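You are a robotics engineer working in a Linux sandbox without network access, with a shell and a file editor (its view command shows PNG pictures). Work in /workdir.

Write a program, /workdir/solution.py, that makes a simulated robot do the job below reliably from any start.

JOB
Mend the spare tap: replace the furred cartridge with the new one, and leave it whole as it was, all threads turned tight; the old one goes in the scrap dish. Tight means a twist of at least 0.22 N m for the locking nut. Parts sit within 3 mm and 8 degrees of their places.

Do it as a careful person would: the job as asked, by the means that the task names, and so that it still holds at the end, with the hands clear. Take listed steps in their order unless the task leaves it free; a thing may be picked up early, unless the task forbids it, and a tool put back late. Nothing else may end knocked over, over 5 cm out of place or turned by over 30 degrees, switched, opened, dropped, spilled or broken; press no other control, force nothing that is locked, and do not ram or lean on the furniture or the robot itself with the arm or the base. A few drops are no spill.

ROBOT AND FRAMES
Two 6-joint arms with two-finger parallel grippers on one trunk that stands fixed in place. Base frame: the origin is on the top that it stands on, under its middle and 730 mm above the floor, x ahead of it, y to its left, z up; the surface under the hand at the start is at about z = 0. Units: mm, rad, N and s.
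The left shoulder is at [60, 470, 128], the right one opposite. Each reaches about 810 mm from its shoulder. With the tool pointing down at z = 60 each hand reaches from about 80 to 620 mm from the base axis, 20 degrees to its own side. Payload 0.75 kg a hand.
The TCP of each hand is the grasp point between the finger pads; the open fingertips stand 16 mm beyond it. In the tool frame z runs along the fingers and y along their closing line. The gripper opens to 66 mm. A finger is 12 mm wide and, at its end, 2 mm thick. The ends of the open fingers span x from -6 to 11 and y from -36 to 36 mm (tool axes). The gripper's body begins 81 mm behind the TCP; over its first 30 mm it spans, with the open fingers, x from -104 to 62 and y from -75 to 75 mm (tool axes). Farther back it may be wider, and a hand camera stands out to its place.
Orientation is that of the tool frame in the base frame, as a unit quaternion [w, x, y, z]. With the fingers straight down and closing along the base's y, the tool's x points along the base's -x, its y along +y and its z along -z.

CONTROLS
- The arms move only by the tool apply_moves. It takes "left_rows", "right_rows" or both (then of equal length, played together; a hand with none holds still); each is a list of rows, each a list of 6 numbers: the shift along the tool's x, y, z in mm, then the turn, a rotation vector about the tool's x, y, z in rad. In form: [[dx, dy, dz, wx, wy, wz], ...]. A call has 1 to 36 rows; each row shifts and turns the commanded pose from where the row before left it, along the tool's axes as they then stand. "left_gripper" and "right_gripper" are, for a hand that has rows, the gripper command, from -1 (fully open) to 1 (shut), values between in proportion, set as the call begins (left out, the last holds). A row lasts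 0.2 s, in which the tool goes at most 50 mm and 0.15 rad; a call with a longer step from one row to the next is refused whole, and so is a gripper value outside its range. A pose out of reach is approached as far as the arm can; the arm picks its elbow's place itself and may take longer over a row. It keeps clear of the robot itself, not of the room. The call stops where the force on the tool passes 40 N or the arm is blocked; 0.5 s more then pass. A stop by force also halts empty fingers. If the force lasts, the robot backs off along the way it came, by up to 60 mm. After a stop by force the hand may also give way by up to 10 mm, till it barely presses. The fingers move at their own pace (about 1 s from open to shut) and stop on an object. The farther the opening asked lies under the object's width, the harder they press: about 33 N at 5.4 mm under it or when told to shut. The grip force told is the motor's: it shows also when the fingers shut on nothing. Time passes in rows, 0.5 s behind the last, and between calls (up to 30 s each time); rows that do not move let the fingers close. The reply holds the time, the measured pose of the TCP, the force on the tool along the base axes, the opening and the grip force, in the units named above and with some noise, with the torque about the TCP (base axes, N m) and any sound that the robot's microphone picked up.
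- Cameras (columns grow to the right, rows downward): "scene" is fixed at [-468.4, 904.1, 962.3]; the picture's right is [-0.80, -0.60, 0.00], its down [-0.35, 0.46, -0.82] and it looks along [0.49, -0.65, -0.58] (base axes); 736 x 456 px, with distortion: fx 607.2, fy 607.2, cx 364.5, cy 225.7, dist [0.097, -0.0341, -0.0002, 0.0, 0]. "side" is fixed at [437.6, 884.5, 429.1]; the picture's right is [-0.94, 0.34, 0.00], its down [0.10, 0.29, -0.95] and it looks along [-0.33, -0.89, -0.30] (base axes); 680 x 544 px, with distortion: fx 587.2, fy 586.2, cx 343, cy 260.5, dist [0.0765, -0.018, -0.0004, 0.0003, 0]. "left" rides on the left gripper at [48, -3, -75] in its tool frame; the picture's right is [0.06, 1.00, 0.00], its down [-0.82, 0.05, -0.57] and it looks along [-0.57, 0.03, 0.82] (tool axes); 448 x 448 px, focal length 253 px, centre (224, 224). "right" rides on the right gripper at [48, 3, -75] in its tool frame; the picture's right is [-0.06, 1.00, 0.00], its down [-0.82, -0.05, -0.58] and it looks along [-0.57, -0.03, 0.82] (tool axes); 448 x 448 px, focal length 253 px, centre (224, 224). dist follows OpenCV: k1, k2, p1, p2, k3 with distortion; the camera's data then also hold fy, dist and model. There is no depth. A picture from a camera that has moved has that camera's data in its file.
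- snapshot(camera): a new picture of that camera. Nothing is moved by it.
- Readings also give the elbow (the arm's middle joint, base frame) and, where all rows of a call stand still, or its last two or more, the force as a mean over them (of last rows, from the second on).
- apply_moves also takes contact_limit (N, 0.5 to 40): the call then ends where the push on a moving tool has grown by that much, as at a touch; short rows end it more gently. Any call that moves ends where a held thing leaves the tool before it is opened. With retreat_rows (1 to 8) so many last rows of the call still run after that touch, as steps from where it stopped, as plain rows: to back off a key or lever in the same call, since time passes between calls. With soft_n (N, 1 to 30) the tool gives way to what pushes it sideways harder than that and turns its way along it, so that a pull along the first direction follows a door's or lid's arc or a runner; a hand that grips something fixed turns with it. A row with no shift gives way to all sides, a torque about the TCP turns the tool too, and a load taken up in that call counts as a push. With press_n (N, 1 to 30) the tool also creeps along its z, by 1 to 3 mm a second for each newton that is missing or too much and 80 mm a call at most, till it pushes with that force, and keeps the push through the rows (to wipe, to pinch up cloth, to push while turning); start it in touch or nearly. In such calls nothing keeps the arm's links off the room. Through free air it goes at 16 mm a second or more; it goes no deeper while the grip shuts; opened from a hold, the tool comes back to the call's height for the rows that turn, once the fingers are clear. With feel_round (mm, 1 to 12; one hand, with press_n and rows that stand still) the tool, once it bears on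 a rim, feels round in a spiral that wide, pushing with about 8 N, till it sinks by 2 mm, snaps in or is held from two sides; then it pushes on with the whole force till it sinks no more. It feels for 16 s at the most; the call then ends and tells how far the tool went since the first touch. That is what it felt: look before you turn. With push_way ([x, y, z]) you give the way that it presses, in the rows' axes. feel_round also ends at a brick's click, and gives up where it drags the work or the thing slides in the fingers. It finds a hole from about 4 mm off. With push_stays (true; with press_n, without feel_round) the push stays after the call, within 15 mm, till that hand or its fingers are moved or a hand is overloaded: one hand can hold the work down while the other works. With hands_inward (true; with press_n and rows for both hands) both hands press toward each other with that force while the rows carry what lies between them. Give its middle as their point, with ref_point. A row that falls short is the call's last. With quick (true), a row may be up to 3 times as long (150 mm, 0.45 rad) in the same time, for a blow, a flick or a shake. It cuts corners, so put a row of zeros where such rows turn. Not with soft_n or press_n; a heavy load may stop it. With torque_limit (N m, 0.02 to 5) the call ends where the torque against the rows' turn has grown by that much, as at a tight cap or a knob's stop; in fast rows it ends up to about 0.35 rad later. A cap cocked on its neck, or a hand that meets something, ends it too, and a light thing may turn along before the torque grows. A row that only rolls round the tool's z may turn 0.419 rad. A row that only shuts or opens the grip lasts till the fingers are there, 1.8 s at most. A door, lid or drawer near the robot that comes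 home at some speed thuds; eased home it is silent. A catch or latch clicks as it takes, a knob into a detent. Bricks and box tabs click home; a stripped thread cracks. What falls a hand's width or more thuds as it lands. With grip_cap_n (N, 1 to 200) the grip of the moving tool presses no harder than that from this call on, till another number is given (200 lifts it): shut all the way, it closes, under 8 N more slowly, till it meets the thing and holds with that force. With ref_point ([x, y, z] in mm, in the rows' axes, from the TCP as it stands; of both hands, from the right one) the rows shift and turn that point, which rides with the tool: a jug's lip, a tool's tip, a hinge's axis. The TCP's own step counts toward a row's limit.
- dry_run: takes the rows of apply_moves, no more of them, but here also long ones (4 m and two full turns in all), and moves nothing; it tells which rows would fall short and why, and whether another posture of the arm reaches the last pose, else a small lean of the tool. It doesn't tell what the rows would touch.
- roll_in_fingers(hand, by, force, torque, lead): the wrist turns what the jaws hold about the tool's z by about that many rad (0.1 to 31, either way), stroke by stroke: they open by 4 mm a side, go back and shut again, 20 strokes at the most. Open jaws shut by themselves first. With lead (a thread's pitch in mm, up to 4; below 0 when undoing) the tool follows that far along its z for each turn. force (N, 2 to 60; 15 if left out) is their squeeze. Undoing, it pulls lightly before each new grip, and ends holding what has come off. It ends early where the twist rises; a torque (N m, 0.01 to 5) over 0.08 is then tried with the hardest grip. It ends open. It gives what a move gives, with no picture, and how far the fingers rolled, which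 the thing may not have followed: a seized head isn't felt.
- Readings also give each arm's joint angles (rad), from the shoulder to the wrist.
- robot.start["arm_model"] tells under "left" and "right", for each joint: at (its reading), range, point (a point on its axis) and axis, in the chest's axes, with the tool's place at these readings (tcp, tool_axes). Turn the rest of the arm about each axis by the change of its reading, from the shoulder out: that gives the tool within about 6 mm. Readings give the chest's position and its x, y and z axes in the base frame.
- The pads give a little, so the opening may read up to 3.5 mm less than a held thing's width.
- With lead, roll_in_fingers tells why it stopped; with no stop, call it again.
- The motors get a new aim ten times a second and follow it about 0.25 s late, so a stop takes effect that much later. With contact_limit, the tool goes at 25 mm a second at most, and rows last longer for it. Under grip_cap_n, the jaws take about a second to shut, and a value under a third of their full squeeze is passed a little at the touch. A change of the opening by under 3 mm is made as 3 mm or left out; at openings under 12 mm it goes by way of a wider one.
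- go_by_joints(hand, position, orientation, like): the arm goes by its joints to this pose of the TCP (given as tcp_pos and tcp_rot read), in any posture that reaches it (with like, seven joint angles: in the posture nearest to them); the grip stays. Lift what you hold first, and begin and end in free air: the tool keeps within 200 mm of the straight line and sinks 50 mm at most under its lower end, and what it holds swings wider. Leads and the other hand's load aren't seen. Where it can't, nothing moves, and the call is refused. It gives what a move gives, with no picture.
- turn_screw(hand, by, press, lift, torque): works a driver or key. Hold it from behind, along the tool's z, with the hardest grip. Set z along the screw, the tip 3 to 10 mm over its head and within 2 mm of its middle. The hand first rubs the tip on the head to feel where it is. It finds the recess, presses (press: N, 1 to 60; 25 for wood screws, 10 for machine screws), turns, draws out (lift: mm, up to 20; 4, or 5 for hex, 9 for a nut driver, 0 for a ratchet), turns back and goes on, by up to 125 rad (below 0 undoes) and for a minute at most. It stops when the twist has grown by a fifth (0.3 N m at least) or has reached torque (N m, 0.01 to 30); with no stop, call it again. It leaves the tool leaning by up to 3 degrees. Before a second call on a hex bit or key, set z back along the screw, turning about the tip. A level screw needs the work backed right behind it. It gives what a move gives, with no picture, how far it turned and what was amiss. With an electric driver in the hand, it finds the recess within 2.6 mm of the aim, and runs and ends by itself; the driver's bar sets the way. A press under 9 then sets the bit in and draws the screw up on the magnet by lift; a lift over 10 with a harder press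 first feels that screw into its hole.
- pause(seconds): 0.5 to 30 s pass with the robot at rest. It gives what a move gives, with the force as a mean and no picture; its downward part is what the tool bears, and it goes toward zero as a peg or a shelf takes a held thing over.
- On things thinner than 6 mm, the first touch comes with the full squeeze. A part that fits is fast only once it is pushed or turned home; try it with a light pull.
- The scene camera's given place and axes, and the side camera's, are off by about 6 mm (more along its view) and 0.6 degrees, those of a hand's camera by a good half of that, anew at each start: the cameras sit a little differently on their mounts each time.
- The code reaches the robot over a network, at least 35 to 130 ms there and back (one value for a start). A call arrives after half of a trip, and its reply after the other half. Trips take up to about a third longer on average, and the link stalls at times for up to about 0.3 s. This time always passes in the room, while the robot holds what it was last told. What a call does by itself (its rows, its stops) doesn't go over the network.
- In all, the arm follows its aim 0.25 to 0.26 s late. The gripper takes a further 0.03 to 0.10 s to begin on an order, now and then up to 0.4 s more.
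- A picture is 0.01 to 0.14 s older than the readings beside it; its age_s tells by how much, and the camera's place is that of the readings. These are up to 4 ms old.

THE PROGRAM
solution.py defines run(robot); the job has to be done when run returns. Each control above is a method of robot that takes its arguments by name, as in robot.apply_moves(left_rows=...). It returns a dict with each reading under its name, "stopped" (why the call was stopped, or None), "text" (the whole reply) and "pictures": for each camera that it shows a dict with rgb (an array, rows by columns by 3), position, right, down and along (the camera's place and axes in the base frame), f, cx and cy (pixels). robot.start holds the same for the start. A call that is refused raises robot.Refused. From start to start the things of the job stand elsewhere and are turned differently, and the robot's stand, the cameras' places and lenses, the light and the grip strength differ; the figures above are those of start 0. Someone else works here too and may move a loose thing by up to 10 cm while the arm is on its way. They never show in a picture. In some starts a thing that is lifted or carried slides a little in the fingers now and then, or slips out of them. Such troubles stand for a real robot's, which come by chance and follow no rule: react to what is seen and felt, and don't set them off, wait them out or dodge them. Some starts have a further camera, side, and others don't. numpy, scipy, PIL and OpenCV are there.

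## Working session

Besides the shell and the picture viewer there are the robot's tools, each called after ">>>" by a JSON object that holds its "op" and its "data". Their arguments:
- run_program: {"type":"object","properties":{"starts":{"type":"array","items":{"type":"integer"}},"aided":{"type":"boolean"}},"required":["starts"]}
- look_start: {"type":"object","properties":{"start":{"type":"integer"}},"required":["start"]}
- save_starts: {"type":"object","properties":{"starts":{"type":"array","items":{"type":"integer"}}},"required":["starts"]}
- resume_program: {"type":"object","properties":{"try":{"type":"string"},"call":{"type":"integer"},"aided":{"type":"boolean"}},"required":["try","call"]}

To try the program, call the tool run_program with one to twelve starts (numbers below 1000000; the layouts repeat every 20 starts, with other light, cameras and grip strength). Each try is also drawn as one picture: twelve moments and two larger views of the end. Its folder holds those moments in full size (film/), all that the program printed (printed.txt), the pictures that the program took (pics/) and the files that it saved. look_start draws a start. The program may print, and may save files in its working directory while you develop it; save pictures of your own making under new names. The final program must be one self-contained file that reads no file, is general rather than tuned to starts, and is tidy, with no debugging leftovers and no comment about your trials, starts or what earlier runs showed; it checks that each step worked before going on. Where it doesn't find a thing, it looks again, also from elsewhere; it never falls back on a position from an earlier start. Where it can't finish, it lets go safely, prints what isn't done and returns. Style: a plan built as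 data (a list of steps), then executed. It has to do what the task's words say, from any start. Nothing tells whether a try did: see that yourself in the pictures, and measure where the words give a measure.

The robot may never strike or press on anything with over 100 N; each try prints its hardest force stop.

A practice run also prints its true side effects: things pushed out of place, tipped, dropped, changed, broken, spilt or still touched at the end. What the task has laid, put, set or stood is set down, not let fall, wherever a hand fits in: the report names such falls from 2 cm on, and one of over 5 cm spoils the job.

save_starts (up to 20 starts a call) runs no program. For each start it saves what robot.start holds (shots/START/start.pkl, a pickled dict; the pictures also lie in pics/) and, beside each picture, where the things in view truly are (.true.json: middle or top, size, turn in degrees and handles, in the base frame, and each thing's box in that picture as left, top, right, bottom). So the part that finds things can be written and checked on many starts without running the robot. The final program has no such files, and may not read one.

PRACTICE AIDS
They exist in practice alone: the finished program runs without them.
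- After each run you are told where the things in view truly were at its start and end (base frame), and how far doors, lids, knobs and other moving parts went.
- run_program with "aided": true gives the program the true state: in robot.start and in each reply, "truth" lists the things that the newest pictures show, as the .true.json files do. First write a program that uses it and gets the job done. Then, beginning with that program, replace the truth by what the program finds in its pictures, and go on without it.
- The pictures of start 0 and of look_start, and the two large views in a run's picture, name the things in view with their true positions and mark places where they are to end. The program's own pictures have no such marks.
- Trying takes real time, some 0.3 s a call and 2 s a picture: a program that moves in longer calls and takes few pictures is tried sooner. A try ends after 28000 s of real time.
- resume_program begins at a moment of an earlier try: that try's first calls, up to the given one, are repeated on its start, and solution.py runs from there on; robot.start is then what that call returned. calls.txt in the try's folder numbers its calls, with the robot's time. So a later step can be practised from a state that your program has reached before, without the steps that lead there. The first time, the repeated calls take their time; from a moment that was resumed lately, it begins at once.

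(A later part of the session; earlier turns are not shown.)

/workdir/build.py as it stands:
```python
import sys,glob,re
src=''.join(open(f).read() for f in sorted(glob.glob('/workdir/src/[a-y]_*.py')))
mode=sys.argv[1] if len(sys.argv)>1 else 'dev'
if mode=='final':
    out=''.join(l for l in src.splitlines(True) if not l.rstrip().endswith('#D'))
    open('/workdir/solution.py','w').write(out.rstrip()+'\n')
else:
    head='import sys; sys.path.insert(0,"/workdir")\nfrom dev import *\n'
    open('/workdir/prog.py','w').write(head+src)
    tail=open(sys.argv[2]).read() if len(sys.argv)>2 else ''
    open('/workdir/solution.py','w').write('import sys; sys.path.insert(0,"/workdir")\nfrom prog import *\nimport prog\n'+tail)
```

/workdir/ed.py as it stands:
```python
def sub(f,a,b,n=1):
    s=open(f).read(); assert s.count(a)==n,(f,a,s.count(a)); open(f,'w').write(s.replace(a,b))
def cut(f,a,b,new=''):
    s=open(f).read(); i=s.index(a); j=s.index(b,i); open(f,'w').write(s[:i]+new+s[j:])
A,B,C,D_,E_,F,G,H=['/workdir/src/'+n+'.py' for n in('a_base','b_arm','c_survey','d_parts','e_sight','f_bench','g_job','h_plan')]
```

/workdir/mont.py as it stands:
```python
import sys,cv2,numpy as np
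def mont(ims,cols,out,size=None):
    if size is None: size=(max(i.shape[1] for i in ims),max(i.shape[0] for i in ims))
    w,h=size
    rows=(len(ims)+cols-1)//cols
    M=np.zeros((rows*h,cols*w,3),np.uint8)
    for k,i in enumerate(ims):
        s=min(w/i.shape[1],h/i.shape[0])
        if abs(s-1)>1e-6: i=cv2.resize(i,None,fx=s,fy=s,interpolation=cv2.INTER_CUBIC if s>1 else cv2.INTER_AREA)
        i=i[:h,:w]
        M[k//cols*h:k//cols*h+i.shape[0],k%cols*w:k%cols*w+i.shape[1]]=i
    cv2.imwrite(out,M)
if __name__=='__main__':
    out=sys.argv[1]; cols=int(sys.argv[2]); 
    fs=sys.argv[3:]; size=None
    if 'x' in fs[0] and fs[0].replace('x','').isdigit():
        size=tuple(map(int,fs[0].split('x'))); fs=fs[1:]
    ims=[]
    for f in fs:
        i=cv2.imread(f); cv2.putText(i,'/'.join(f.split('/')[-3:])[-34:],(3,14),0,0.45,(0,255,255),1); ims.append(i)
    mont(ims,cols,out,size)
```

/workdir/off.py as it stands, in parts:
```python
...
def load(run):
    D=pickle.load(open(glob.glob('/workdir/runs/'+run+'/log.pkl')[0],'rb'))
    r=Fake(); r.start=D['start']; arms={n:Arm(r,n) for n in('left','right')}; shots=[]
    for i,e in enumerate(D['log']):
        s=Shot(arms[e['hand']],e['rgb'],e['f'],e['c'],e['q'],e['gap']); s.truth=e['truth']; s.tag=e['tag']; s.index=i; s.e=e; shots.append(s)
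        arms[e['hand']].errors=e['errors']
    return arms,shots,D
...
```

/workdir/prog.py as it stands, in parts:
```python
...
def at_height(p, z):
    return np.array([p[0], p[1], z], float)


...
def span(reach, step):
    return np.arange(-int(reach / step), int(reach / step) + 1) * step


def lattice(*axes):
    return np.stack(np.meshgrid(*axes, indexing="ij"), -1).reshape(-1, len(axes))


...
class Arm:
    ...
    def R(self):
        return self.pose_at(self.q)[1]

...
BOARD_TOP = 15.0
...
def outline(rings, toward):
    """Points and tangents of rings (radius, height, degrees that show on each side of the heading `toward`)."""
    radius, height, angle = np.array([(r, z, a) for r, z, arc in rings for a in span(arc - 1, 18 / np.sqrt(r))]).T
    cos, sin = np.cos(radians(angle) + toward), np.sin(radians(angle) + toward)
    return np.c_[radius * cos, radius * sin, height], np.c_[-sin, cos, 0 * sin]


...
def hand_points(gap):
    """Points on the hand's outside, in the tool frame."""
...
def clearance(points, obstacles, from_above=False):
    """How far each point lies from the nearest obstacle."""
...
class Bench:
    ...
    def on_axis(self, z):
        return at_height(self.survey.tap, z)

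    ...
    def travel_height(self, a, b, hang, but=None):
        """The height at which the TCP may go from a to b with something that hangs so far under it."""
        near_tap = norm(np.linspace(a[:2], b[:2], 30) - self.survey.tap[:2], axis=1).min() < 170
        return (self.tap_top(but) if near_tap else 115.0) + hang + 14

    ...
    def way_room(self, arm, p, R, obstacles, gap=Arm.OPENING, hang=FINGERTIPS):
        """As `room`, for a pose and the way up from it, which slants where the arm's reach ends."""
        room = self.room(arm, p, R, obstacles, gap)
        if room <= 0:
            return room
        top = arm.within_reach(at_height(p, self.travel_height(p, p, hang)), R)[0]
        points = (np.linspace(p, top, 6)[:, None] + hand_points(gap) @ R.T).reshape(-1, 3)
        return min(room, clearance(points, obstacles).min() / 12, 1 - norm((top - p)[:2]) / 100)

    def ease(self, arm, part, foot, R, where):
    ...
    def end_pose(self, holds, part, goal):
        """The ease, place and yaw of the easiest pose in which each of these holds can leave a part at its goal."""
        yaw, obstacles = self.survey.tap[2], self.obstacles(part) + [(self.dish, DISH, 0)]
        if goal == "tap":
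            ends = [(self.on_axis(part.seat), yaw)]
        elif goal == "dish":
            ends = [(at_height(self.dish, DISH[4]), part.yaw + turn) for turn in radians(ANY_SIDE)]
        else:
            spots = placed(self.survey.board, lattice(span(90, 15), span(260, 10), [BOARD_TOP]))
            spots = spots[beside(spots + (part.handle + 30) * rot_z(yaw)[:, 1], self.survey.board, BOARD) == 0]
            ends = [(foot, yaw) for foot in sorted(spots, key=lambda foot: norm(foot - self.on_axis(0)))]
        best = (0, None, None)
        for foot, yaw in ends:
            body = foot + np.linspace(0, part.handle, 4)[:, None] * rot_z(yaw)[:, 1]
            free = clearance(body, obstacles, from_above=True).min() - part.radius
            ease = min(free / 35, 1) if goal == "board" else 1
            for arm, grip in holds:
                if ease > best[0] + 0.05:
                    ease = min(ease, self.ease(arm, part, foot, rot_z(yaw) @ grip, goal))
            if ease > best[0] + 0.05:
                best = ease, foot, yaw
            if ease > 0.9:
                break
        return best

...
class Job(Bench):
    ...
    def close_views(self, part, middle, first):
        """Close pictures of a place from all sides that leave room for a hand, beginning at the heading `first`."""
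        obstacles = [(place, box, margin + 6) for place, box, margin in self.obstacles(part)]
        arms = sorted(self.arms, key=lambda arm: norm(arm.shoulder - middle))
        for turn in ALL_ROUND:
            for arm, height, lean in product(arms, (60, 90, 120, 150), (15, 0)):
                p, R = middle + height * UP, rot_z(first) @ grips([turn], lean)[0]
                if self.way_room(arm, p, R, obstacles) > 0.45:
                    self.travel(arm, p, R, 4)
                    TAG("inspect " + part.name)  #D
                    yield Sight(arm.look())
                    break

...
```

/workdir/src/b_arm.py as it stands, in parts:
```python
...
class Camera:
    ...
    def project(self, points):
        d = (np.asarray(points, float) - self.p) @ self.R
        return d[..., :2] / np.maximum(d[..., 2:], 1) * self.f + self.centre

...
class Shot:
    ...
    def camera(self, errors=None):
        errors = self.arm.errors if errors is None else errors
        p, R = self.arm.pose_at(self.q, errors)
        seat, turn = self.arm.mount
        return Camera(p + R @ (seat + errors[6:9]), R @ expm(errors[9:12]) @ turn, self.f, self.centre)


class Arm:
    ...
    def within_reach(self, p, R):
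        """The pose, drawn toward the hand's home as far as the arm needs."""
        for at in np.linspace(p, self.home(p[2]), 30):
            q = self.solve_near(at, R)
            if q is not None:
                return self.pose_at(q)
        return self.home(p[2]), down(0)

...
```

```bash
cd /workdir && cat > e4.py <<'EOF'
from ed import *
sub(F,'lattice(span(90, 15), span(260, 10), [BOARD_TOP])','lattice(np.arange(-90, 76, 15), span(260, 10), [BOARD_TOP])')
sub(F,'''            ends = [(foot, yaw) for foot in sorted(spots, key=lambda foot: norm(foot - self.on_axis(0)))]
''','''            reach = cdist(spots, [arm.shoulder for arm, _ in holds]).max(1)
            ends = [(foot, yaw) for foot in spots[np.argsort(norm(spots - self.on_axis(0), axis=1) + 0.7 * reach)]]
''')
EOF
python3 e4.py && python3 build.py dev t_drop.py && (time python3 r2.py) 2>&1 | cut -c1-170
```

```text
0 [145.  45.] l-90/0[110, 120](1.0) l-0/0[-40, 180](1.0) l-0/0[35, 220](1.0) r30/15(1.0) r30/15(1.0) l-0/0(1.0) l-0/0(1.0) l-90/0(1.0)
1 [245.  45.] l-90/0[110, 120](1.0) l-0/0[-40, 180](1.0) l-0/0[-40, 270](1.0) r30/15(1.0) r30/15(1.0) l-0/0(1.0) l-0/0(1.0) l-90/0(1.0)
2 [145.  45.] l-90/0[110, 120](1.0) l-0/0[-40, 180](1.0) l-0/0[35, 220](1.0) r30/15(0.9) l30/15(0.4) l-0/0(1.0) l-0/0(1.0) l-90/0(1.0)
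3 [245.  45.] l-90/0[110, 120](1.0) l-0/0[-40, 180](1.0) l-0/0[-40, 270](1.0) r30/15(0.9) r30/15(1.0) l-0/0(1.0) l-0/0(1.0) l-90/0(1.0)
4 [145.  45.] l-90/0[110, 120](1.0) l-0/0[-40, 180](1.0) l-0/0[35, 220](1.0) r30/15(0.9) r30/15(1.0) l-0/0(1.0) l-0/0(1.0) l-90/0(1.0)
5 [195.  45.] l-90/0[110, 120](1.0) l-0/0[-40, 180](1.0) l-0/0[35, 220](1.0) r15/15(1.0) l30/15(1.0) l-0/0(1.0) l-0/0(1.0) l-90/0(1.0)
6 [145.  45.] l-90/0[110, 120](1.0) l-0/0[-40, 180](1.0) l-0/0[35, 220](1.0) r30/15(0.9) l15/15(1.0) l-0/0(1.0) l-0/0(1.0) l-90/0(1.0)
7 [195.  45.] l-90/0[110, 120](1.0) l-0/0[-40, 180](1.0) l-0/0[35, 220](1.0) r15/15(1.0) l-30/15(1.0) l-0/0(1.0) l-0/0(1.0) l-90/0(1.0)
8 [145.  45.] l-90/0[110, 120](1.0) l-0/0[-40, 180](1.0) l-0/0[35, 220](1.0) r30/15(0.9) l-0/15(1.0) l-0/0(1.0) l-0/0(1.0) l-90/0(1.0)
9 [195.  45.] l-90/0[110, 120](1.0) l-0/0[-40, 180](1.0) l-0/0[35, 220](1.0) r30/15(1.0) r30/15(1.0) l-0/0(1.0) l-0/0(1.0) l-90/0(1.0)
10 [195. -55.] r-90/0[95, -210](1.0) r135/0[125, 50](0.9) r-0/0[35, -130](0.7) r30/15(1.0) r-40/15(0.9) r-0/0(1.0) r-0/0(0.9) r-90/0(1.0)
11 [145.  45.] l-90/0[110, 120](1.0) l-0/0[-40, 180](1.0) l-0/0[35, 220](1.0) r30/15(1.0) l-30/0(0.8) l-0/0(1.0) l-0/0(1.0) l-90/0(1.0)
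12 [195.  45.] l-90/0[110, 120](1.0) l-0/0[-40, 180](1.0) l-0/0[35, 220](1.0) r15/15(1.0) l30/15(1.0) l-0/0(1.0) l-0/0(1.0) l-90/0(1.0)
13 [145.  45.] l-90/0[110, 120](1.0) l-0/0[-40, 180](1.0) l-0/0[35, 220](1.0) r30/15(0.9) r30/15(1.0) l-0/0(1.0) l-0/0(1.0) l-90/0(1.0)
14 [145.  45.] l-90/0[110, 120](1.0) l-0/0[-40, 180](1.0) l-0/0[35, 220](1.0) r30/15(0.9) r30/15(1.0) l-0/0(1.0) l-0/0(1.0) l-90/0(1.0)
15 [245.  45.] l-90/0[110, 120](1.0) l-0/0[-40, 180](1.0) l-0/0[-40, 270](1.0) r30/15(1.0) r30/15(1.0) l-0/0(1.0) l-0/0(1.0) l-90/0(1.0)
16 [145.  45.] l-90/0[110, 120](1.0) l-0/0[-40, 180](1.0) l-0/0[35, 220](1.0) r30/15(0.9) r30/15(1.0) l-0/0(1.0) l-0/0(1.0) l-90/0(1.0)
17 [145.  45.] l-90/0[110, 120](1.0) l-0/0[-40, 180](1.0) l-0/0[35, 220](1.0) r30/15(0.9) r30/15(1.0) l-0/0(1.0) l-0/0(1.0) l-90/0(1.0)
18 [145.  45.] l-90/0[110, 120](1.0) l-0/0[-40, 180](1.0) l-0/0[35, 220](1.0) r30/15(0.9) r30/15(1.0) l-0/0(1.0) l-0/0(1.0) l-90/0(1.0)
19 [195. -55.] r-90/0[125, -80](1.0) r-0/0[125, -160](1.0) r-0/0[110, -250](0.9) r30/15(1.0) r30/15(1.0) r-0/0(1.0) r-0/0(1.0) r-90/0(1.0)

real	1m16.518s
user	1m16.311s
sys	0m0.074s
```

```bash
cd /workdir && cat > e5.py <<'EOF'
from ed import *
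sub(F,'axis=1) + 0.7 * reach','axis=1) + 0.5 * reach')
sub(F,'''        top = arm.within_reach(at_height(p, self.travel_height(p, p, hang)), R)[0]
        points = (np.linspace(p, top, 6)[:, None] + hand_points(gap) @ R.T).reshape(-1, 3)
        return min(room, clearance(points, obstacles).min() / 12, 1 - norm((top - p)[:2]) / 100)
''','''        aloft = at_height(p, self.travel_height(p, p, hang))
        top = arm.within_reach(aloft, R)[0]
        points = (np.linspace(p, top, 6)[:, None] + hand_points(gap) @ R.T).reshape(-1, 3)
        ease = max(arm.ease(aloft, R, exact=False), 0.6 - norm(top - aloft) / 200)
        return min(room, clearance(points, obstacles).min() / 12, ease)
''')
sub(G,'self.way_room(arm, p, R, obstacles) > 0.45','self.way_room(arm, p, R, obstacles) > 0.4')
EOF
python3 e5.py && python3 build.py dev t_drop.py && python3 -c "import solution"
```

```text
(no output)
```

>>> {"op": "run_program", "data": {"starts": [40,41,45,50,42,43,59,54], "aided": true}}

```text
start 40: the program ran to its end; ended at 1042 s after 467 calls; force stops 0; side effects: none; picture: runs/029_start40/film.png
truly, at the start (base frame, mm): new cartridge middle [201.0, -84.0, 46.0], turned -9.0 degrees; dome cover middle [145.0, 45.0, 140.0], turned -90.0 degrees; tap lever middle [145.0, 79.0, 173.0], turned -90.0 degrees; scrap dish top [110.0, -175.0, 19.0], turned -8.0 degrees; tap body middle [145.0, 71.0, 73.0], turned -90.0 degrees; tap board middle [195.0, 55.0, 8.0], turned -90.0 degrees; spare tap leaflet middle [462.0, 232.0, 133.0], turned -92.0 degrees; scrap dish middle [110.0, -175.0, 26.0], turned -8.0 degrees
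truly, at the end (base frame, mm): dome cover middle [145.0, 45.0, 140.0], turned -176.0 degrees; tap lever middle [144.0, 78.0, 173.0], turned -89.0 degrees; furred cartridge middle [111.0, -173.0, 50.0], turned -90.0 degrees; scrap dish top [110.0, -175.0, 19.0], turned -8.0 degrees; spare tap leaflet middle [462.0, 232.0, 133.0], turned -92.0 degrees; scrap dish middle [110.0, -175.0, 26.0], turned -8.0 degrees
drop lev; Trying to take the lever off: x.
drop dom; Trying to take the dome off: x.
Trying to press the dome on: the dome does not go home.
The tap is mended.

start 41: the program ran to its end; ended at 977 s after 453 calls; force stops 0; side effects: none; picture: runs/029_start41/film.png
truly, at the start (base frame, mm): new cartridge middle [318.0, -114.0, 46.0], turned 57.0 degrees; dome cover middle [245.0, 45.0, 140.0], turned -90.0 degrees; tap lever middle [245.0, 79.0, 173.0], turned -90.0 degrees; scrap dish top [189.0, -161.0, 19.0], turned -99.0 degrees; tap body middle [245.0, 71.0, 73.0], turned -90.0 degrees; scrap dish middle [189.0, -161.0, 26.0], turned -99.0 degrees; tap board middle [295.0, 55.0, 8.0], turned -90.0 degrees; spare tap leaflet middle [551.0, 275.0, 133.0], turned -85.0 degrees
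truly, at the end (base frame, mm): new cartridge middle [244.0, 45.0, 142.0], turned -91.0 degrees; dome cover middle [245.0, 45.0, 140.0], turned -90.0 degrees; tap lever middle [245.0, 79.0, 173.0], turned -90.0 degrees; furred cartridge middle [193.0, -158.0, 50.0], turned -98.0 degrees; scrap dish top [189.0, -161.0, 19.0], turned -99.0 degrees; spare tap leaflet middle [551.0, 275.0, 133.0], turned -85.0 degrees; scrap dish middle [189.0, -161.0, 26.0], turned -99.0 degrees; tap body middle [245.0, 71.0, 73.0], turned -90.0 degrees; tap board middle [295.0, 55.0, 8.0], turned -90.0 degrees
drop old; Trying to put the old cartridge in the scrap dish: x.
drop new; Trying to fit the new cartridge: x.
Trying to press the lever on: the lever is not where it was.
The tap is mended.

start 45: the program ran to its end; ended at 905 s after 422 calls; force stops 0; side effects: none; picture: runs/029_start45/film.png
truly, at the start (base frame, mm): new cartridge middle [236.0, -99.0, 46.0], turned 166.0 degrees; dome cover middle [195.0, 45.0, 140.0], turned -90.0 degrees; tap lever middle [195.0, 79.0, 173.0], turned -90.0 degrees; scrap dish top [195.0, -175.0, 19.0], turned -90.0 degrees; tap body middle [195.0, 71.0, 73.0], turned -90.0 degrees; scrap dish middle [195.0, -175.0, 26.0], turned -90.0 degrees; tap board middle [245.0, 55.0, 8.0], turned -90.0 degrees; spare tap leaflet middle [519.0, 245.0, 133.0], turned -91.0 degrees
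truly, at the end (base frame, mm): new cartridge middle [194.0, 44.0, 142.0], turned -90.0 degrees; dome cover middle [195.0, 45.0, 140.0], turned -90.0 degrees; tap lever middle [195.0, 78.0, 173.0], turned -91.0 degrees; furred cartridge middle [196.0, -176.0, 50.0], turned -60.0 degrees; scrap dish top [195.0, -175.0, 19.0], turned -90.0 degrees; spare tap leaflet middle [519.0, 245.0, 133.0], turned -91.0 degrees; scrap dish middle [195.0, -175.0, 26.0], turned -90.0 degrees; tap body middle [195.0, 71.0, 73.0], turned -90.0 degrees; tap board middle [245.0, 55.0, 8.0], turned -90.0 degrees
drop lev; Trying to take the lever off: x.
drop nut; Trying to unscrew the locking nut: x.
The tap is mended.

start 50: the program ran to its end; ended at 735 s after 324 calls; force stops 0; side effects: none; picture: runs/029_start50/film.png
truly, at the start (base frame, mm): new cartridge middle [290.0, -79.0, 46.0], turned 173.0 degrees; dome cover middle [195.0, -55.0, 140.0], turned -90.0 degrees; tap lever middle [195.0, -21.0, 173.0], turned -90.0 degrees; scrap dish top [160.0, -279.0, 19.0], turned -64.0 degrees; scrap dish middle [160.0, -279.0, 26.0], turned -64.0 degrees; tap body middle [195.0, -29.0, 73.0], turned -90.0 degrees; tap board middle [245.0, -45.0, 8.0], turned -90.0 degrees
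truly, at the end (base frame, mm): new cartridge middle [194.0, -55.0, 142.0], turned -90.0 degrees; locking nut middle [195.0, -55.0, 137.0], turned 73.0 degrees; dome cover middle [195.0, -55.0, 140.0], turned -111.0 degrees; tap lever middle [195.0, -21.0, 173.0], turned -90.0 degrees; furred cartridge middle [164.0, -280.0, 50.0], turned 89.0 degrees; scrap dish top [160.0, -279.0, 19.0], turned -64.0 degrees; scrap dish middle [160.0, -279.0, 26.0], turned -64.0 degrees; spare tap leaflet middle [512.0, 141.0, 133.0], turned -86.0 degrees; tap body middle [195.0, -29.0, 73.0], turned -90.0 degrees
drop dom; Trying to take the dome off: x.
The tap is mended.

start 42: the program ran to its end; ended at 939 s after 431 calls; force stops 0; side effects: none; picture: runs/029_start42/film.png
truly, at the start (base frame, mm): new cartridge middle [121.0, -97.0, 46.0], turned 93.0 degrees; dome cover middle [145.0, 45.0, 140.0], turned -90.0 degrees; tap lever middle [145.0, 79.0, 173.0], turned -90.0 degrees; scrap dish top [145.0, -175.0, 19.0], turned -90.0 degrees; tap body middle [145.0, 71.0, 73.0], turned -90.0 degrees; scrap dish middle [145.0, -175.0, 26.0], turned -90.0 degrees; tap board middle [195.0, 55.0, 8.0], turned -90.0 degrees; spare tap leaflet middle [439.0, 322.0, 133.0], turned -89.0 degrees
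truly, at the end (base frame, mm): new cartridge middle [144.0, 44.0, 142.0], turned -91.0 degrees; dome cover middle [145.0, 45.0, 140.0], turned -90.0 degrees; tap lever middle [145.0, 78.0, 173.0], turned -90.0 degrees; furred cartridge middle [150.0, -172.0, 50.0], turned 43.0 degrees; scrap dish top [145.0, -175.0, 19.0], turned -90.0 degrees; spare tap leaflet middle [439.0, 322.0, 133.0], turned -89.0 degrees; scrap dish middle [145.0, -175.0, 26.0], turned -90.0 degrees
drop old; Trying to put the old cartridge in the scrap dish: x.
drop new; Trying to fit the new cartridge: x.
The tap is mended.

start 43: the program ran to its end; ended at 1574 s after 445 calls; force stops 0; side effects: none; picture: runs/029_start43/film.png
truly, at the start (base frame, mm): new cartridge middle [311.0, -83.0, 46.0], turned 63.0 degrees; dome cover middle [245.0, 45.0, 140.0], turned -90.0 degrees; tap lever middle [245.0, 79.0, 173.0], turned -90.0 degrees; scrap dish top [202.0, -163.0, 19.0], turned 88.0 degrees; tap body middle [245.0, 71.0, 73.0], turned -90.0 degrees; scrap dish middle [202.0, -163.0, 26.0], turned 88.0 degrees; tap board middle [295.0, 55.0, 8.0], turned -90.0 degrees; spare tap leaflet middle [533.0, 327.0, 133.0], turned -90.0 degrees
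truly, at the end (base frame, mm): new cartridge middle [311.0, -83.0, 46.0], turned 63.0 degrees; locking nut middle [245.0, 45.0, 137.0], turned -90.0 degrees; dome cover middle [674.0, 111.0, 26.0], turned 178.0 degrees; tap lever middle [356.0, 198.0, 27.0], turned -90.0 degrees; furred cartridge middle [244.0, 45.0, 142.0], turned -90.0 degrees; scrap dish top [202.0, -163.0, 19.0], turned 88.0 degrees; spare tap leaflet middle [533.0, 327.0, 133.0], turned -90.0 degrees; scrap dish middle [202.0, -163.0, 26.0], turned 88.0 degrees; tap body middle [245.0, 71.0, 73.0], turned -90.0 degrees; tap board middle [295.0, 55.0, 8.0], turned -90.0 degrees
drop dom; Trying to take the dome off: x.
Trying to take the dome off: the dome is not to be seen.
Trying to take the dome off: the dome is not to be seen.
Trying to take the dome off: the dome is not to be seen.
Trying to take the dome off: the dome is not to be seen.
Not done: take the dome off; unscrew the locking nut; put the old cartridge in the scrap dish; fit the new cartridge; screw the locking nut on tight; press the dome on; press the lever on.

start 59: the program ran to its end; ended at 1411 s after 431 calls; force stops 0; side effects: none; picture: runs/029_start59/film.png
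truly, at the start (base frame, mm): new cartridge middle [158.0, -158.0, 46.0], turned 0.0 degrees; dome cover middle [195.0, -55.0, 140.0], turned -90.0 degrees; tap lever middle [195.0, -21.0, 173.0], turned -90.0 degrees; scrap dish top [195.0, -275.0, 19.0], turned -90.0 degrees; scrap dish middle [195.0, -275.0, 26.0], turned -90.0 degrees; spare tap leaflet middle [510.0, 174.0, 133.0], turned -94.0 degrees
truly, at the end (base frame, mm): new cartridge middle [158.0, -158.0, 46.0], turned 0.0 degrees; locking nut middle [195.0, -55.0, 137.0], turned -90.0 degrees; dome cover middle [195.0, -55.0, 140.0], turned -90.0 degrees; tap lever middle [-4.0, 97.0, 12.0], turned -7.0 degrees; furred cartridge middle [194.0, -55.0, 142.0], turned -90.0 degrees; scrap dish top [195.0, -275.0, 19.0], turned -90.0 degrees; scrap dish middle [195.0, -275.0, 26.0], turned -90.0 degrees; spare tap leaflet middle [510.0, 174.0, 133.0], turned -94.0 degrees; tap body middle [195.0, -29.0, 73.0], turned -90.0 degrees
Trying to take the lever off: stopped in row 5 (right hand): the held thing left the tool; the commanded pose is now the measured one.
Trying to take the lever off: the lever is not to be seen.
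Trying to take the lever off: the lever is not to be seen.
Trying to take the lever off: the lever is not to be seen.
Trying to take the lever off: the lever is not to be seen.
Not done: take the lever off; take the dome off; unscrew the locking nut; put the old cartridge in the scrap dish; fit the new cartridge; screw the locking nut on tight; press the dome on; press the lever on.

start 54: the program ran to its end; ended at 1078 s after 502 calls; force stops 0; side effects: none; picture: runs/029_start54/film.png
truly, at the start (base frame, mm): new cartridge middle [148.0, -91.0, 46.0], turned -5.0 degrees; dome cover middle [145.0, 45.0, 140.0], turned -90.0 degrees; tap lever middle [145.0, 79.0, 173.0], turned -90.0 degrees; scrap dish top [145.0, -175.0, 19.0], turned -90.0 degrees; tap body middle [145.0, 71.0, 73.0], turned -90.0 degrees; tap board middle [195.0, 55.0, 8.0], turned -90.0 degrees; scrap dish middle [145.0, -175.0, 26.0], turned -90.0 degrees; spare tap leaflet middle [449.0, 353.0, 133.0], turned -93.0 degrees
truly, at the end (base frame, mm): new cartridge middle [144.0, 44.0, 142.0], turned -90.0 degrees; dome cover middle [145.0, 45.0, 140.0], turned -90.0 degrees; tap lever middle [145.0, 78.0, 173.0], turned -90.0 degrees; furred cartridge middle [144.0, -172.0, 50.0], turned -58.0 degrees; scrap dish top [145.0, -175.0, 19.0], turned -90.0 degrees; spare tap leaflet middle [449.0, 353.0, 133.0], turned -93.0 degrees; scrap dish middle [145.0, -175.0, 26.0], turned -90.0 degrees
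drop lev; Trying to take the lever off: x.
drop new; Trying to fit the new cartridge: x.
Trying to press the lever on: stopped in row 7 (left hand): the held thing left the tool; the commanded pose is now the measured one.
Trying to press the lever on: the lever is not where it was.
The tap is mended.
```

```bash
cd /workdir; grep -B12 -A8 "^STOP" runs/029_start59/dbg.txt | cut -c1-170;  grep -E "^(search|plate|FOUND)" runs/029_start59/dbg.txt | cut -c1-150 | head -30
```

```text
FOUND new cartridge board [ 160.1 -158.9   15. ] [ 0.  0. 10.] {'name': 'new cartridge', 'centre': [158.0, -158.0, 46.0], 'size': [30.0, 33.0, 62.0], 'yaw': 0.0, 'tilt': 
===== take the lever off 44
ease 1.0
ROUTE lever tap -> board right [-90.   0.] [ 323.2 -109.5   15. ] -0.6607391984975225
r t 116.9 lee 25 to [198.7 -58.9 215. ] e [ 0.4 -0.5  1.9] [ 0.1 -0.1 -0.4] F [-1.1 -3.2 -3.1] gap 61.0
follow 101 101 [-0.1  0.   0. ]
POSE 19 above lever | lever 1.00 [198.7 -59.1 161. ] err [-0.  -0.7  0. ] yaw 0.1 tilt 0.0/0
tap [198.7 -58.9  -0.6] [  0.   -0.2 161. ]
r t 119.3 lee 25 to [198.7 -59.1 180.5] e [-0.6  0.4  0.4] [ 0.1 -0.1  0.1] F [-0.1 -0.7 -1.6] gap 61.0
   heard pop 120.7
shut 40.0 p [198.9 -59.4 180.2] F [-2.1 -6.2 -1. ]
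r t 122.9 lee 25 to [198.7 -59.1 192.2] e [0.1 1.  2.1] [ 0.3 -0.2  0.1] F [ 0.  -1.6 -3.8] gap 40.0
STOP stopped in row 5 (right hand): the held thing left the tool; the commanded pose is now the measured one 124.8
TROUBLE stopped in row 5 (right hand): the held thing left the tool; the commanded pose is now the measured one [('bring', 1279), ('dropping', 13), ('pick', 1542), ('rise
bear 0 at [198.  -60.4 207. ] F [-0.6 -0.9 -3.3] gap 0.0
shut 0.0 p [198.1 -60.2 207.2] F [-0.6  0.2 -2.4]
r t 130.5 lee 25 to [198.8 -59.3 247.7] e [ 1.6  1.1 -5.7] [-1.  -0.3 -0.1] F [ -3.6 -12.1  -8.7] gap 61.4
===== take the lever off 56
r t 137.2 lee 25 to [190.  -80.1 240. ] e [ 0.8 -2.4  1.8] [-0.1 -0.5 -0.1] F [-1.5 -1.5 -3.3] gap 66.0
rectangle (np.float32(0.6117226), array([200.9, -59. ,  -0. ]))
plate [2.2 0.1 0. ]
search new cartridge [15, 14] 0 
search new cartridge [15, 14, 13] 0 
search new cartridge [14, 13, 12] 36 0.25 [ 159.7 -163.7   40.3] t1 | 0.13 [ 156.2 -166.3   31.3] t111
search new cartridge [16, 17, 18] 17 0.34 [ 159.8 -159.4   46.2] t0
FOUND new cartridge board [ 160.1 -158.9   15. ] [ 0.  0. 10.] {'name': 'new cartridge', 'centre': [158.0, -158.0, 46.0], 'size': [30.0, 33.0, 62.0], 
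plate [2.2 0.1 0. ]
search lever [21, 22] 102838 0.14 [152.6 -51.6  46.8] t32 | 0.11 [ 152.7 -112.1   26.8] t11 | 0.10 [218.3  -7.4  34. ] t17
search lever [23, 24, 25] 2873 0.05 [174.6 -33.6  53. ] t77 | 0.05 [174.8 -33.   50.2] t110 | 0.05 [155.6 -71.7  51. ] t64
search lever [21, 22, 26] 122082 0.10 [159.5   4.2  25.8] t11 | 0.10 [ 182. -108.   43.] t24 | 0.09 [ 130.5 -294.    34.4] t90
search lever [22, 26, 27] 141227 0.10 [ 183.3 -152.6   36. ] t98 | 0.09 [244.5 -82.1  43. ] t12 | 0.09 [ 130.4 -281.1   27.2] t87
search lever [26, 27, 28] 135973 0.14 [200.5  44.5  34.3] t79 | 0.13 [ 128.6 -253.3   45.4] t92 | 0.13 [ 60.8 -50.1  14.3] t79
search lever [29, 30, 31] 2873 0.06 [209.3  39.7  37. ] t73 | 0.05 [218.9  65.9  43. ] t86 | 0.05 [207.9  65.3  40.2] t104
search lever [27, 28, 32] 121813 0.13 [ 61.1 -50.1  14.3] t79 | 0.12 [ 71.6 -72.3  18.5] t84 | 0.12 [ 157.  -184.7   29.4] t167
search lever [] 0 
search lever [28, 32, 33] 139899 0.13 [ 198.4 -265.2   36.5] t173 | 0.12 [ 57.2 -49.9  10.4] t77 | 0.12 [ 68.3 -48.   24.2] t88
search lever [34, 35, 36] 143 0.09 [ 194.7 -262.2   25.6] t163 | 0.07 [ 200.9 -270.7   52.4] t99 | 0.06 [ 205.4 -261.2   49.9] t92
search lever [32, 33, 37] 144886 0.10 [240.6 -41.2  38.7] t6 | 0.10 [ 249.8 -158.7   33.1] t81 | 0.10 [199.5  -9.9  44.4] t92
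search lever [33, 37, 38] 143141 0.09 [ 240.8 -328.6   33.6] t113 | 0.09 [ 249.6 -160.3   37.4] t81 | 0.09 [ 240.7 -118.9   35.2] t18
search lever [37, 38, 39] 204500 0.13 [211.9  49.1  27.1] t71 | 0.13 [200.8  52.8  35.6] t80 | 0.13 [161.7  27.1  28.8] t31
search lever [40, 41, 42] 2873 0.07 [193.4  47.3  32.9] t100 | 0.07 [203.9  47.9  46.1] t98 | 0.06 [214.   51.3  26.2] t106
search lever [38, 39, 43] 207249 0.13 [161.7  26.9  28.8] t30 | 0.10 [ 220.3 -159.1   36.2] t92 | 0.10 [165.7  30.4  41.3] t87
search lever [44, 45, 46] 2873 0.07 [164.2   5.3  48.9] t74 | 0.06 [175.    3.7  52.4] t105 | 0.04 [140.4   2.9  51.7] t87
search lever [39, 43, 47] 158527 0.26 [45.2 94.5 22.4] t177 | 0.23 [42.8 93.7 22.5] t2 | 0.18 [25.6 91.8 26.2] t90
search lever [] 0 
search lever [43, 47, 48] 230206 0.18 [27.7 91.4 25.9] t83 | 0.13 [ 229.4 -349.    43.8] t76 | 0.12 [ 215.1 -348.6   46.4] t75
search lever [] 0 
search lever [47, 48, 49] 226912 0.16 [241.6  21.4  44.3] t108 | 0.13 [ 199.2 -348.2   41.8] t75 | 0.13 [ 226.4 -349.8   46.8] t76
search lever [50, 51, 52] 2873 0.08 [256.2   5.8  28. ] t75 | 0.07 [231.7   5.1  39.2] t173 | 0.07 [227.2  12.4  43.5] t86
search lever [48, 49, 53] 125905 0.11 [ 226.5 -216.5   39.6] t89 | 0.10 [ 190.1 -215.9   39.8] t90 | 0.10 [ 216.7 -349.6   46.8] t75
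search lever [49, 53, 54] 207223 0.10 [ 197.7 -214.8   38. ] t92 | 0.10 [ 301.9 -384.4   22.8] t22 | 0.09 [352.3 241.9  21.8] t91
```

View /workdir/runs/029_start59/film.png

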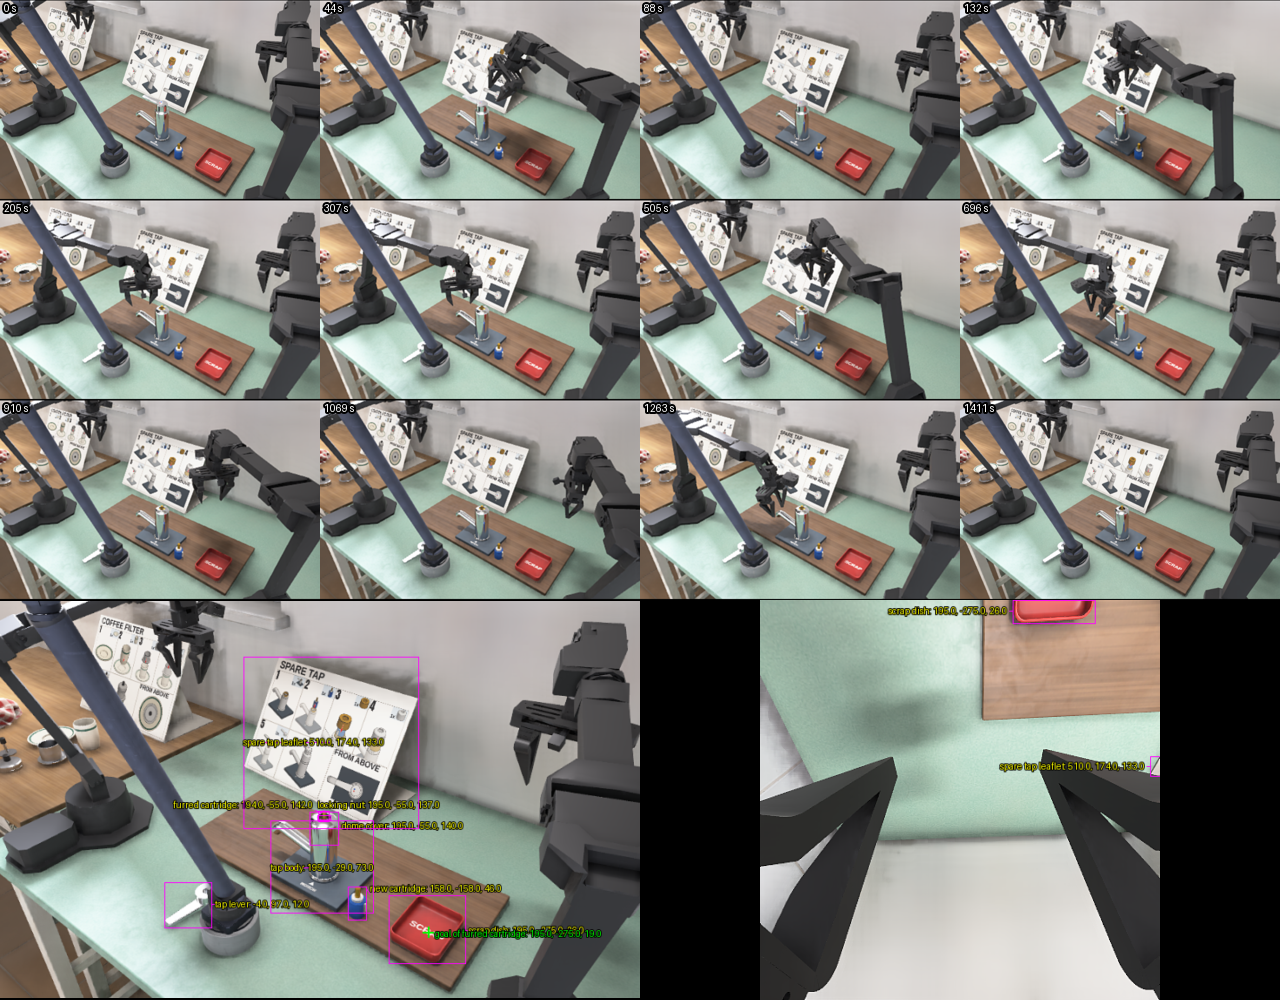

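```bash
cd /workdir && cat > an34.py <<'EOF'
from off import *
arms,shots,D=load('029_start59')
ims=[]
for i in (39,43,47,48,32,33):
    s=shots[i]; s.arm.errors=s.e['errors']; c=s.camera(); im=cv2.resize(s.rgb[...,::-1].copy(),None,fx=1.2,fy=1.2)
    for r,z,col in ((45,0,(0,255,0)),(45,40,(0,255,0)),(35,100,(0,255,255)),(20,150,(0,0,255)),(20,200,(0,0,255))):
        for p in c.project(outline([(r,z,180)],0)[0])*1.2: cv2.circle(im,(int(p[0]),int(p[1])),1,col,-1)
    ims.append(im)
cv2.imwrite('v/a.png',np.vstack([np.hstack(ims[:3]),np.hstack(ims[3:])]))
EOF
python3 an34.py
```

```text
(no output)
```

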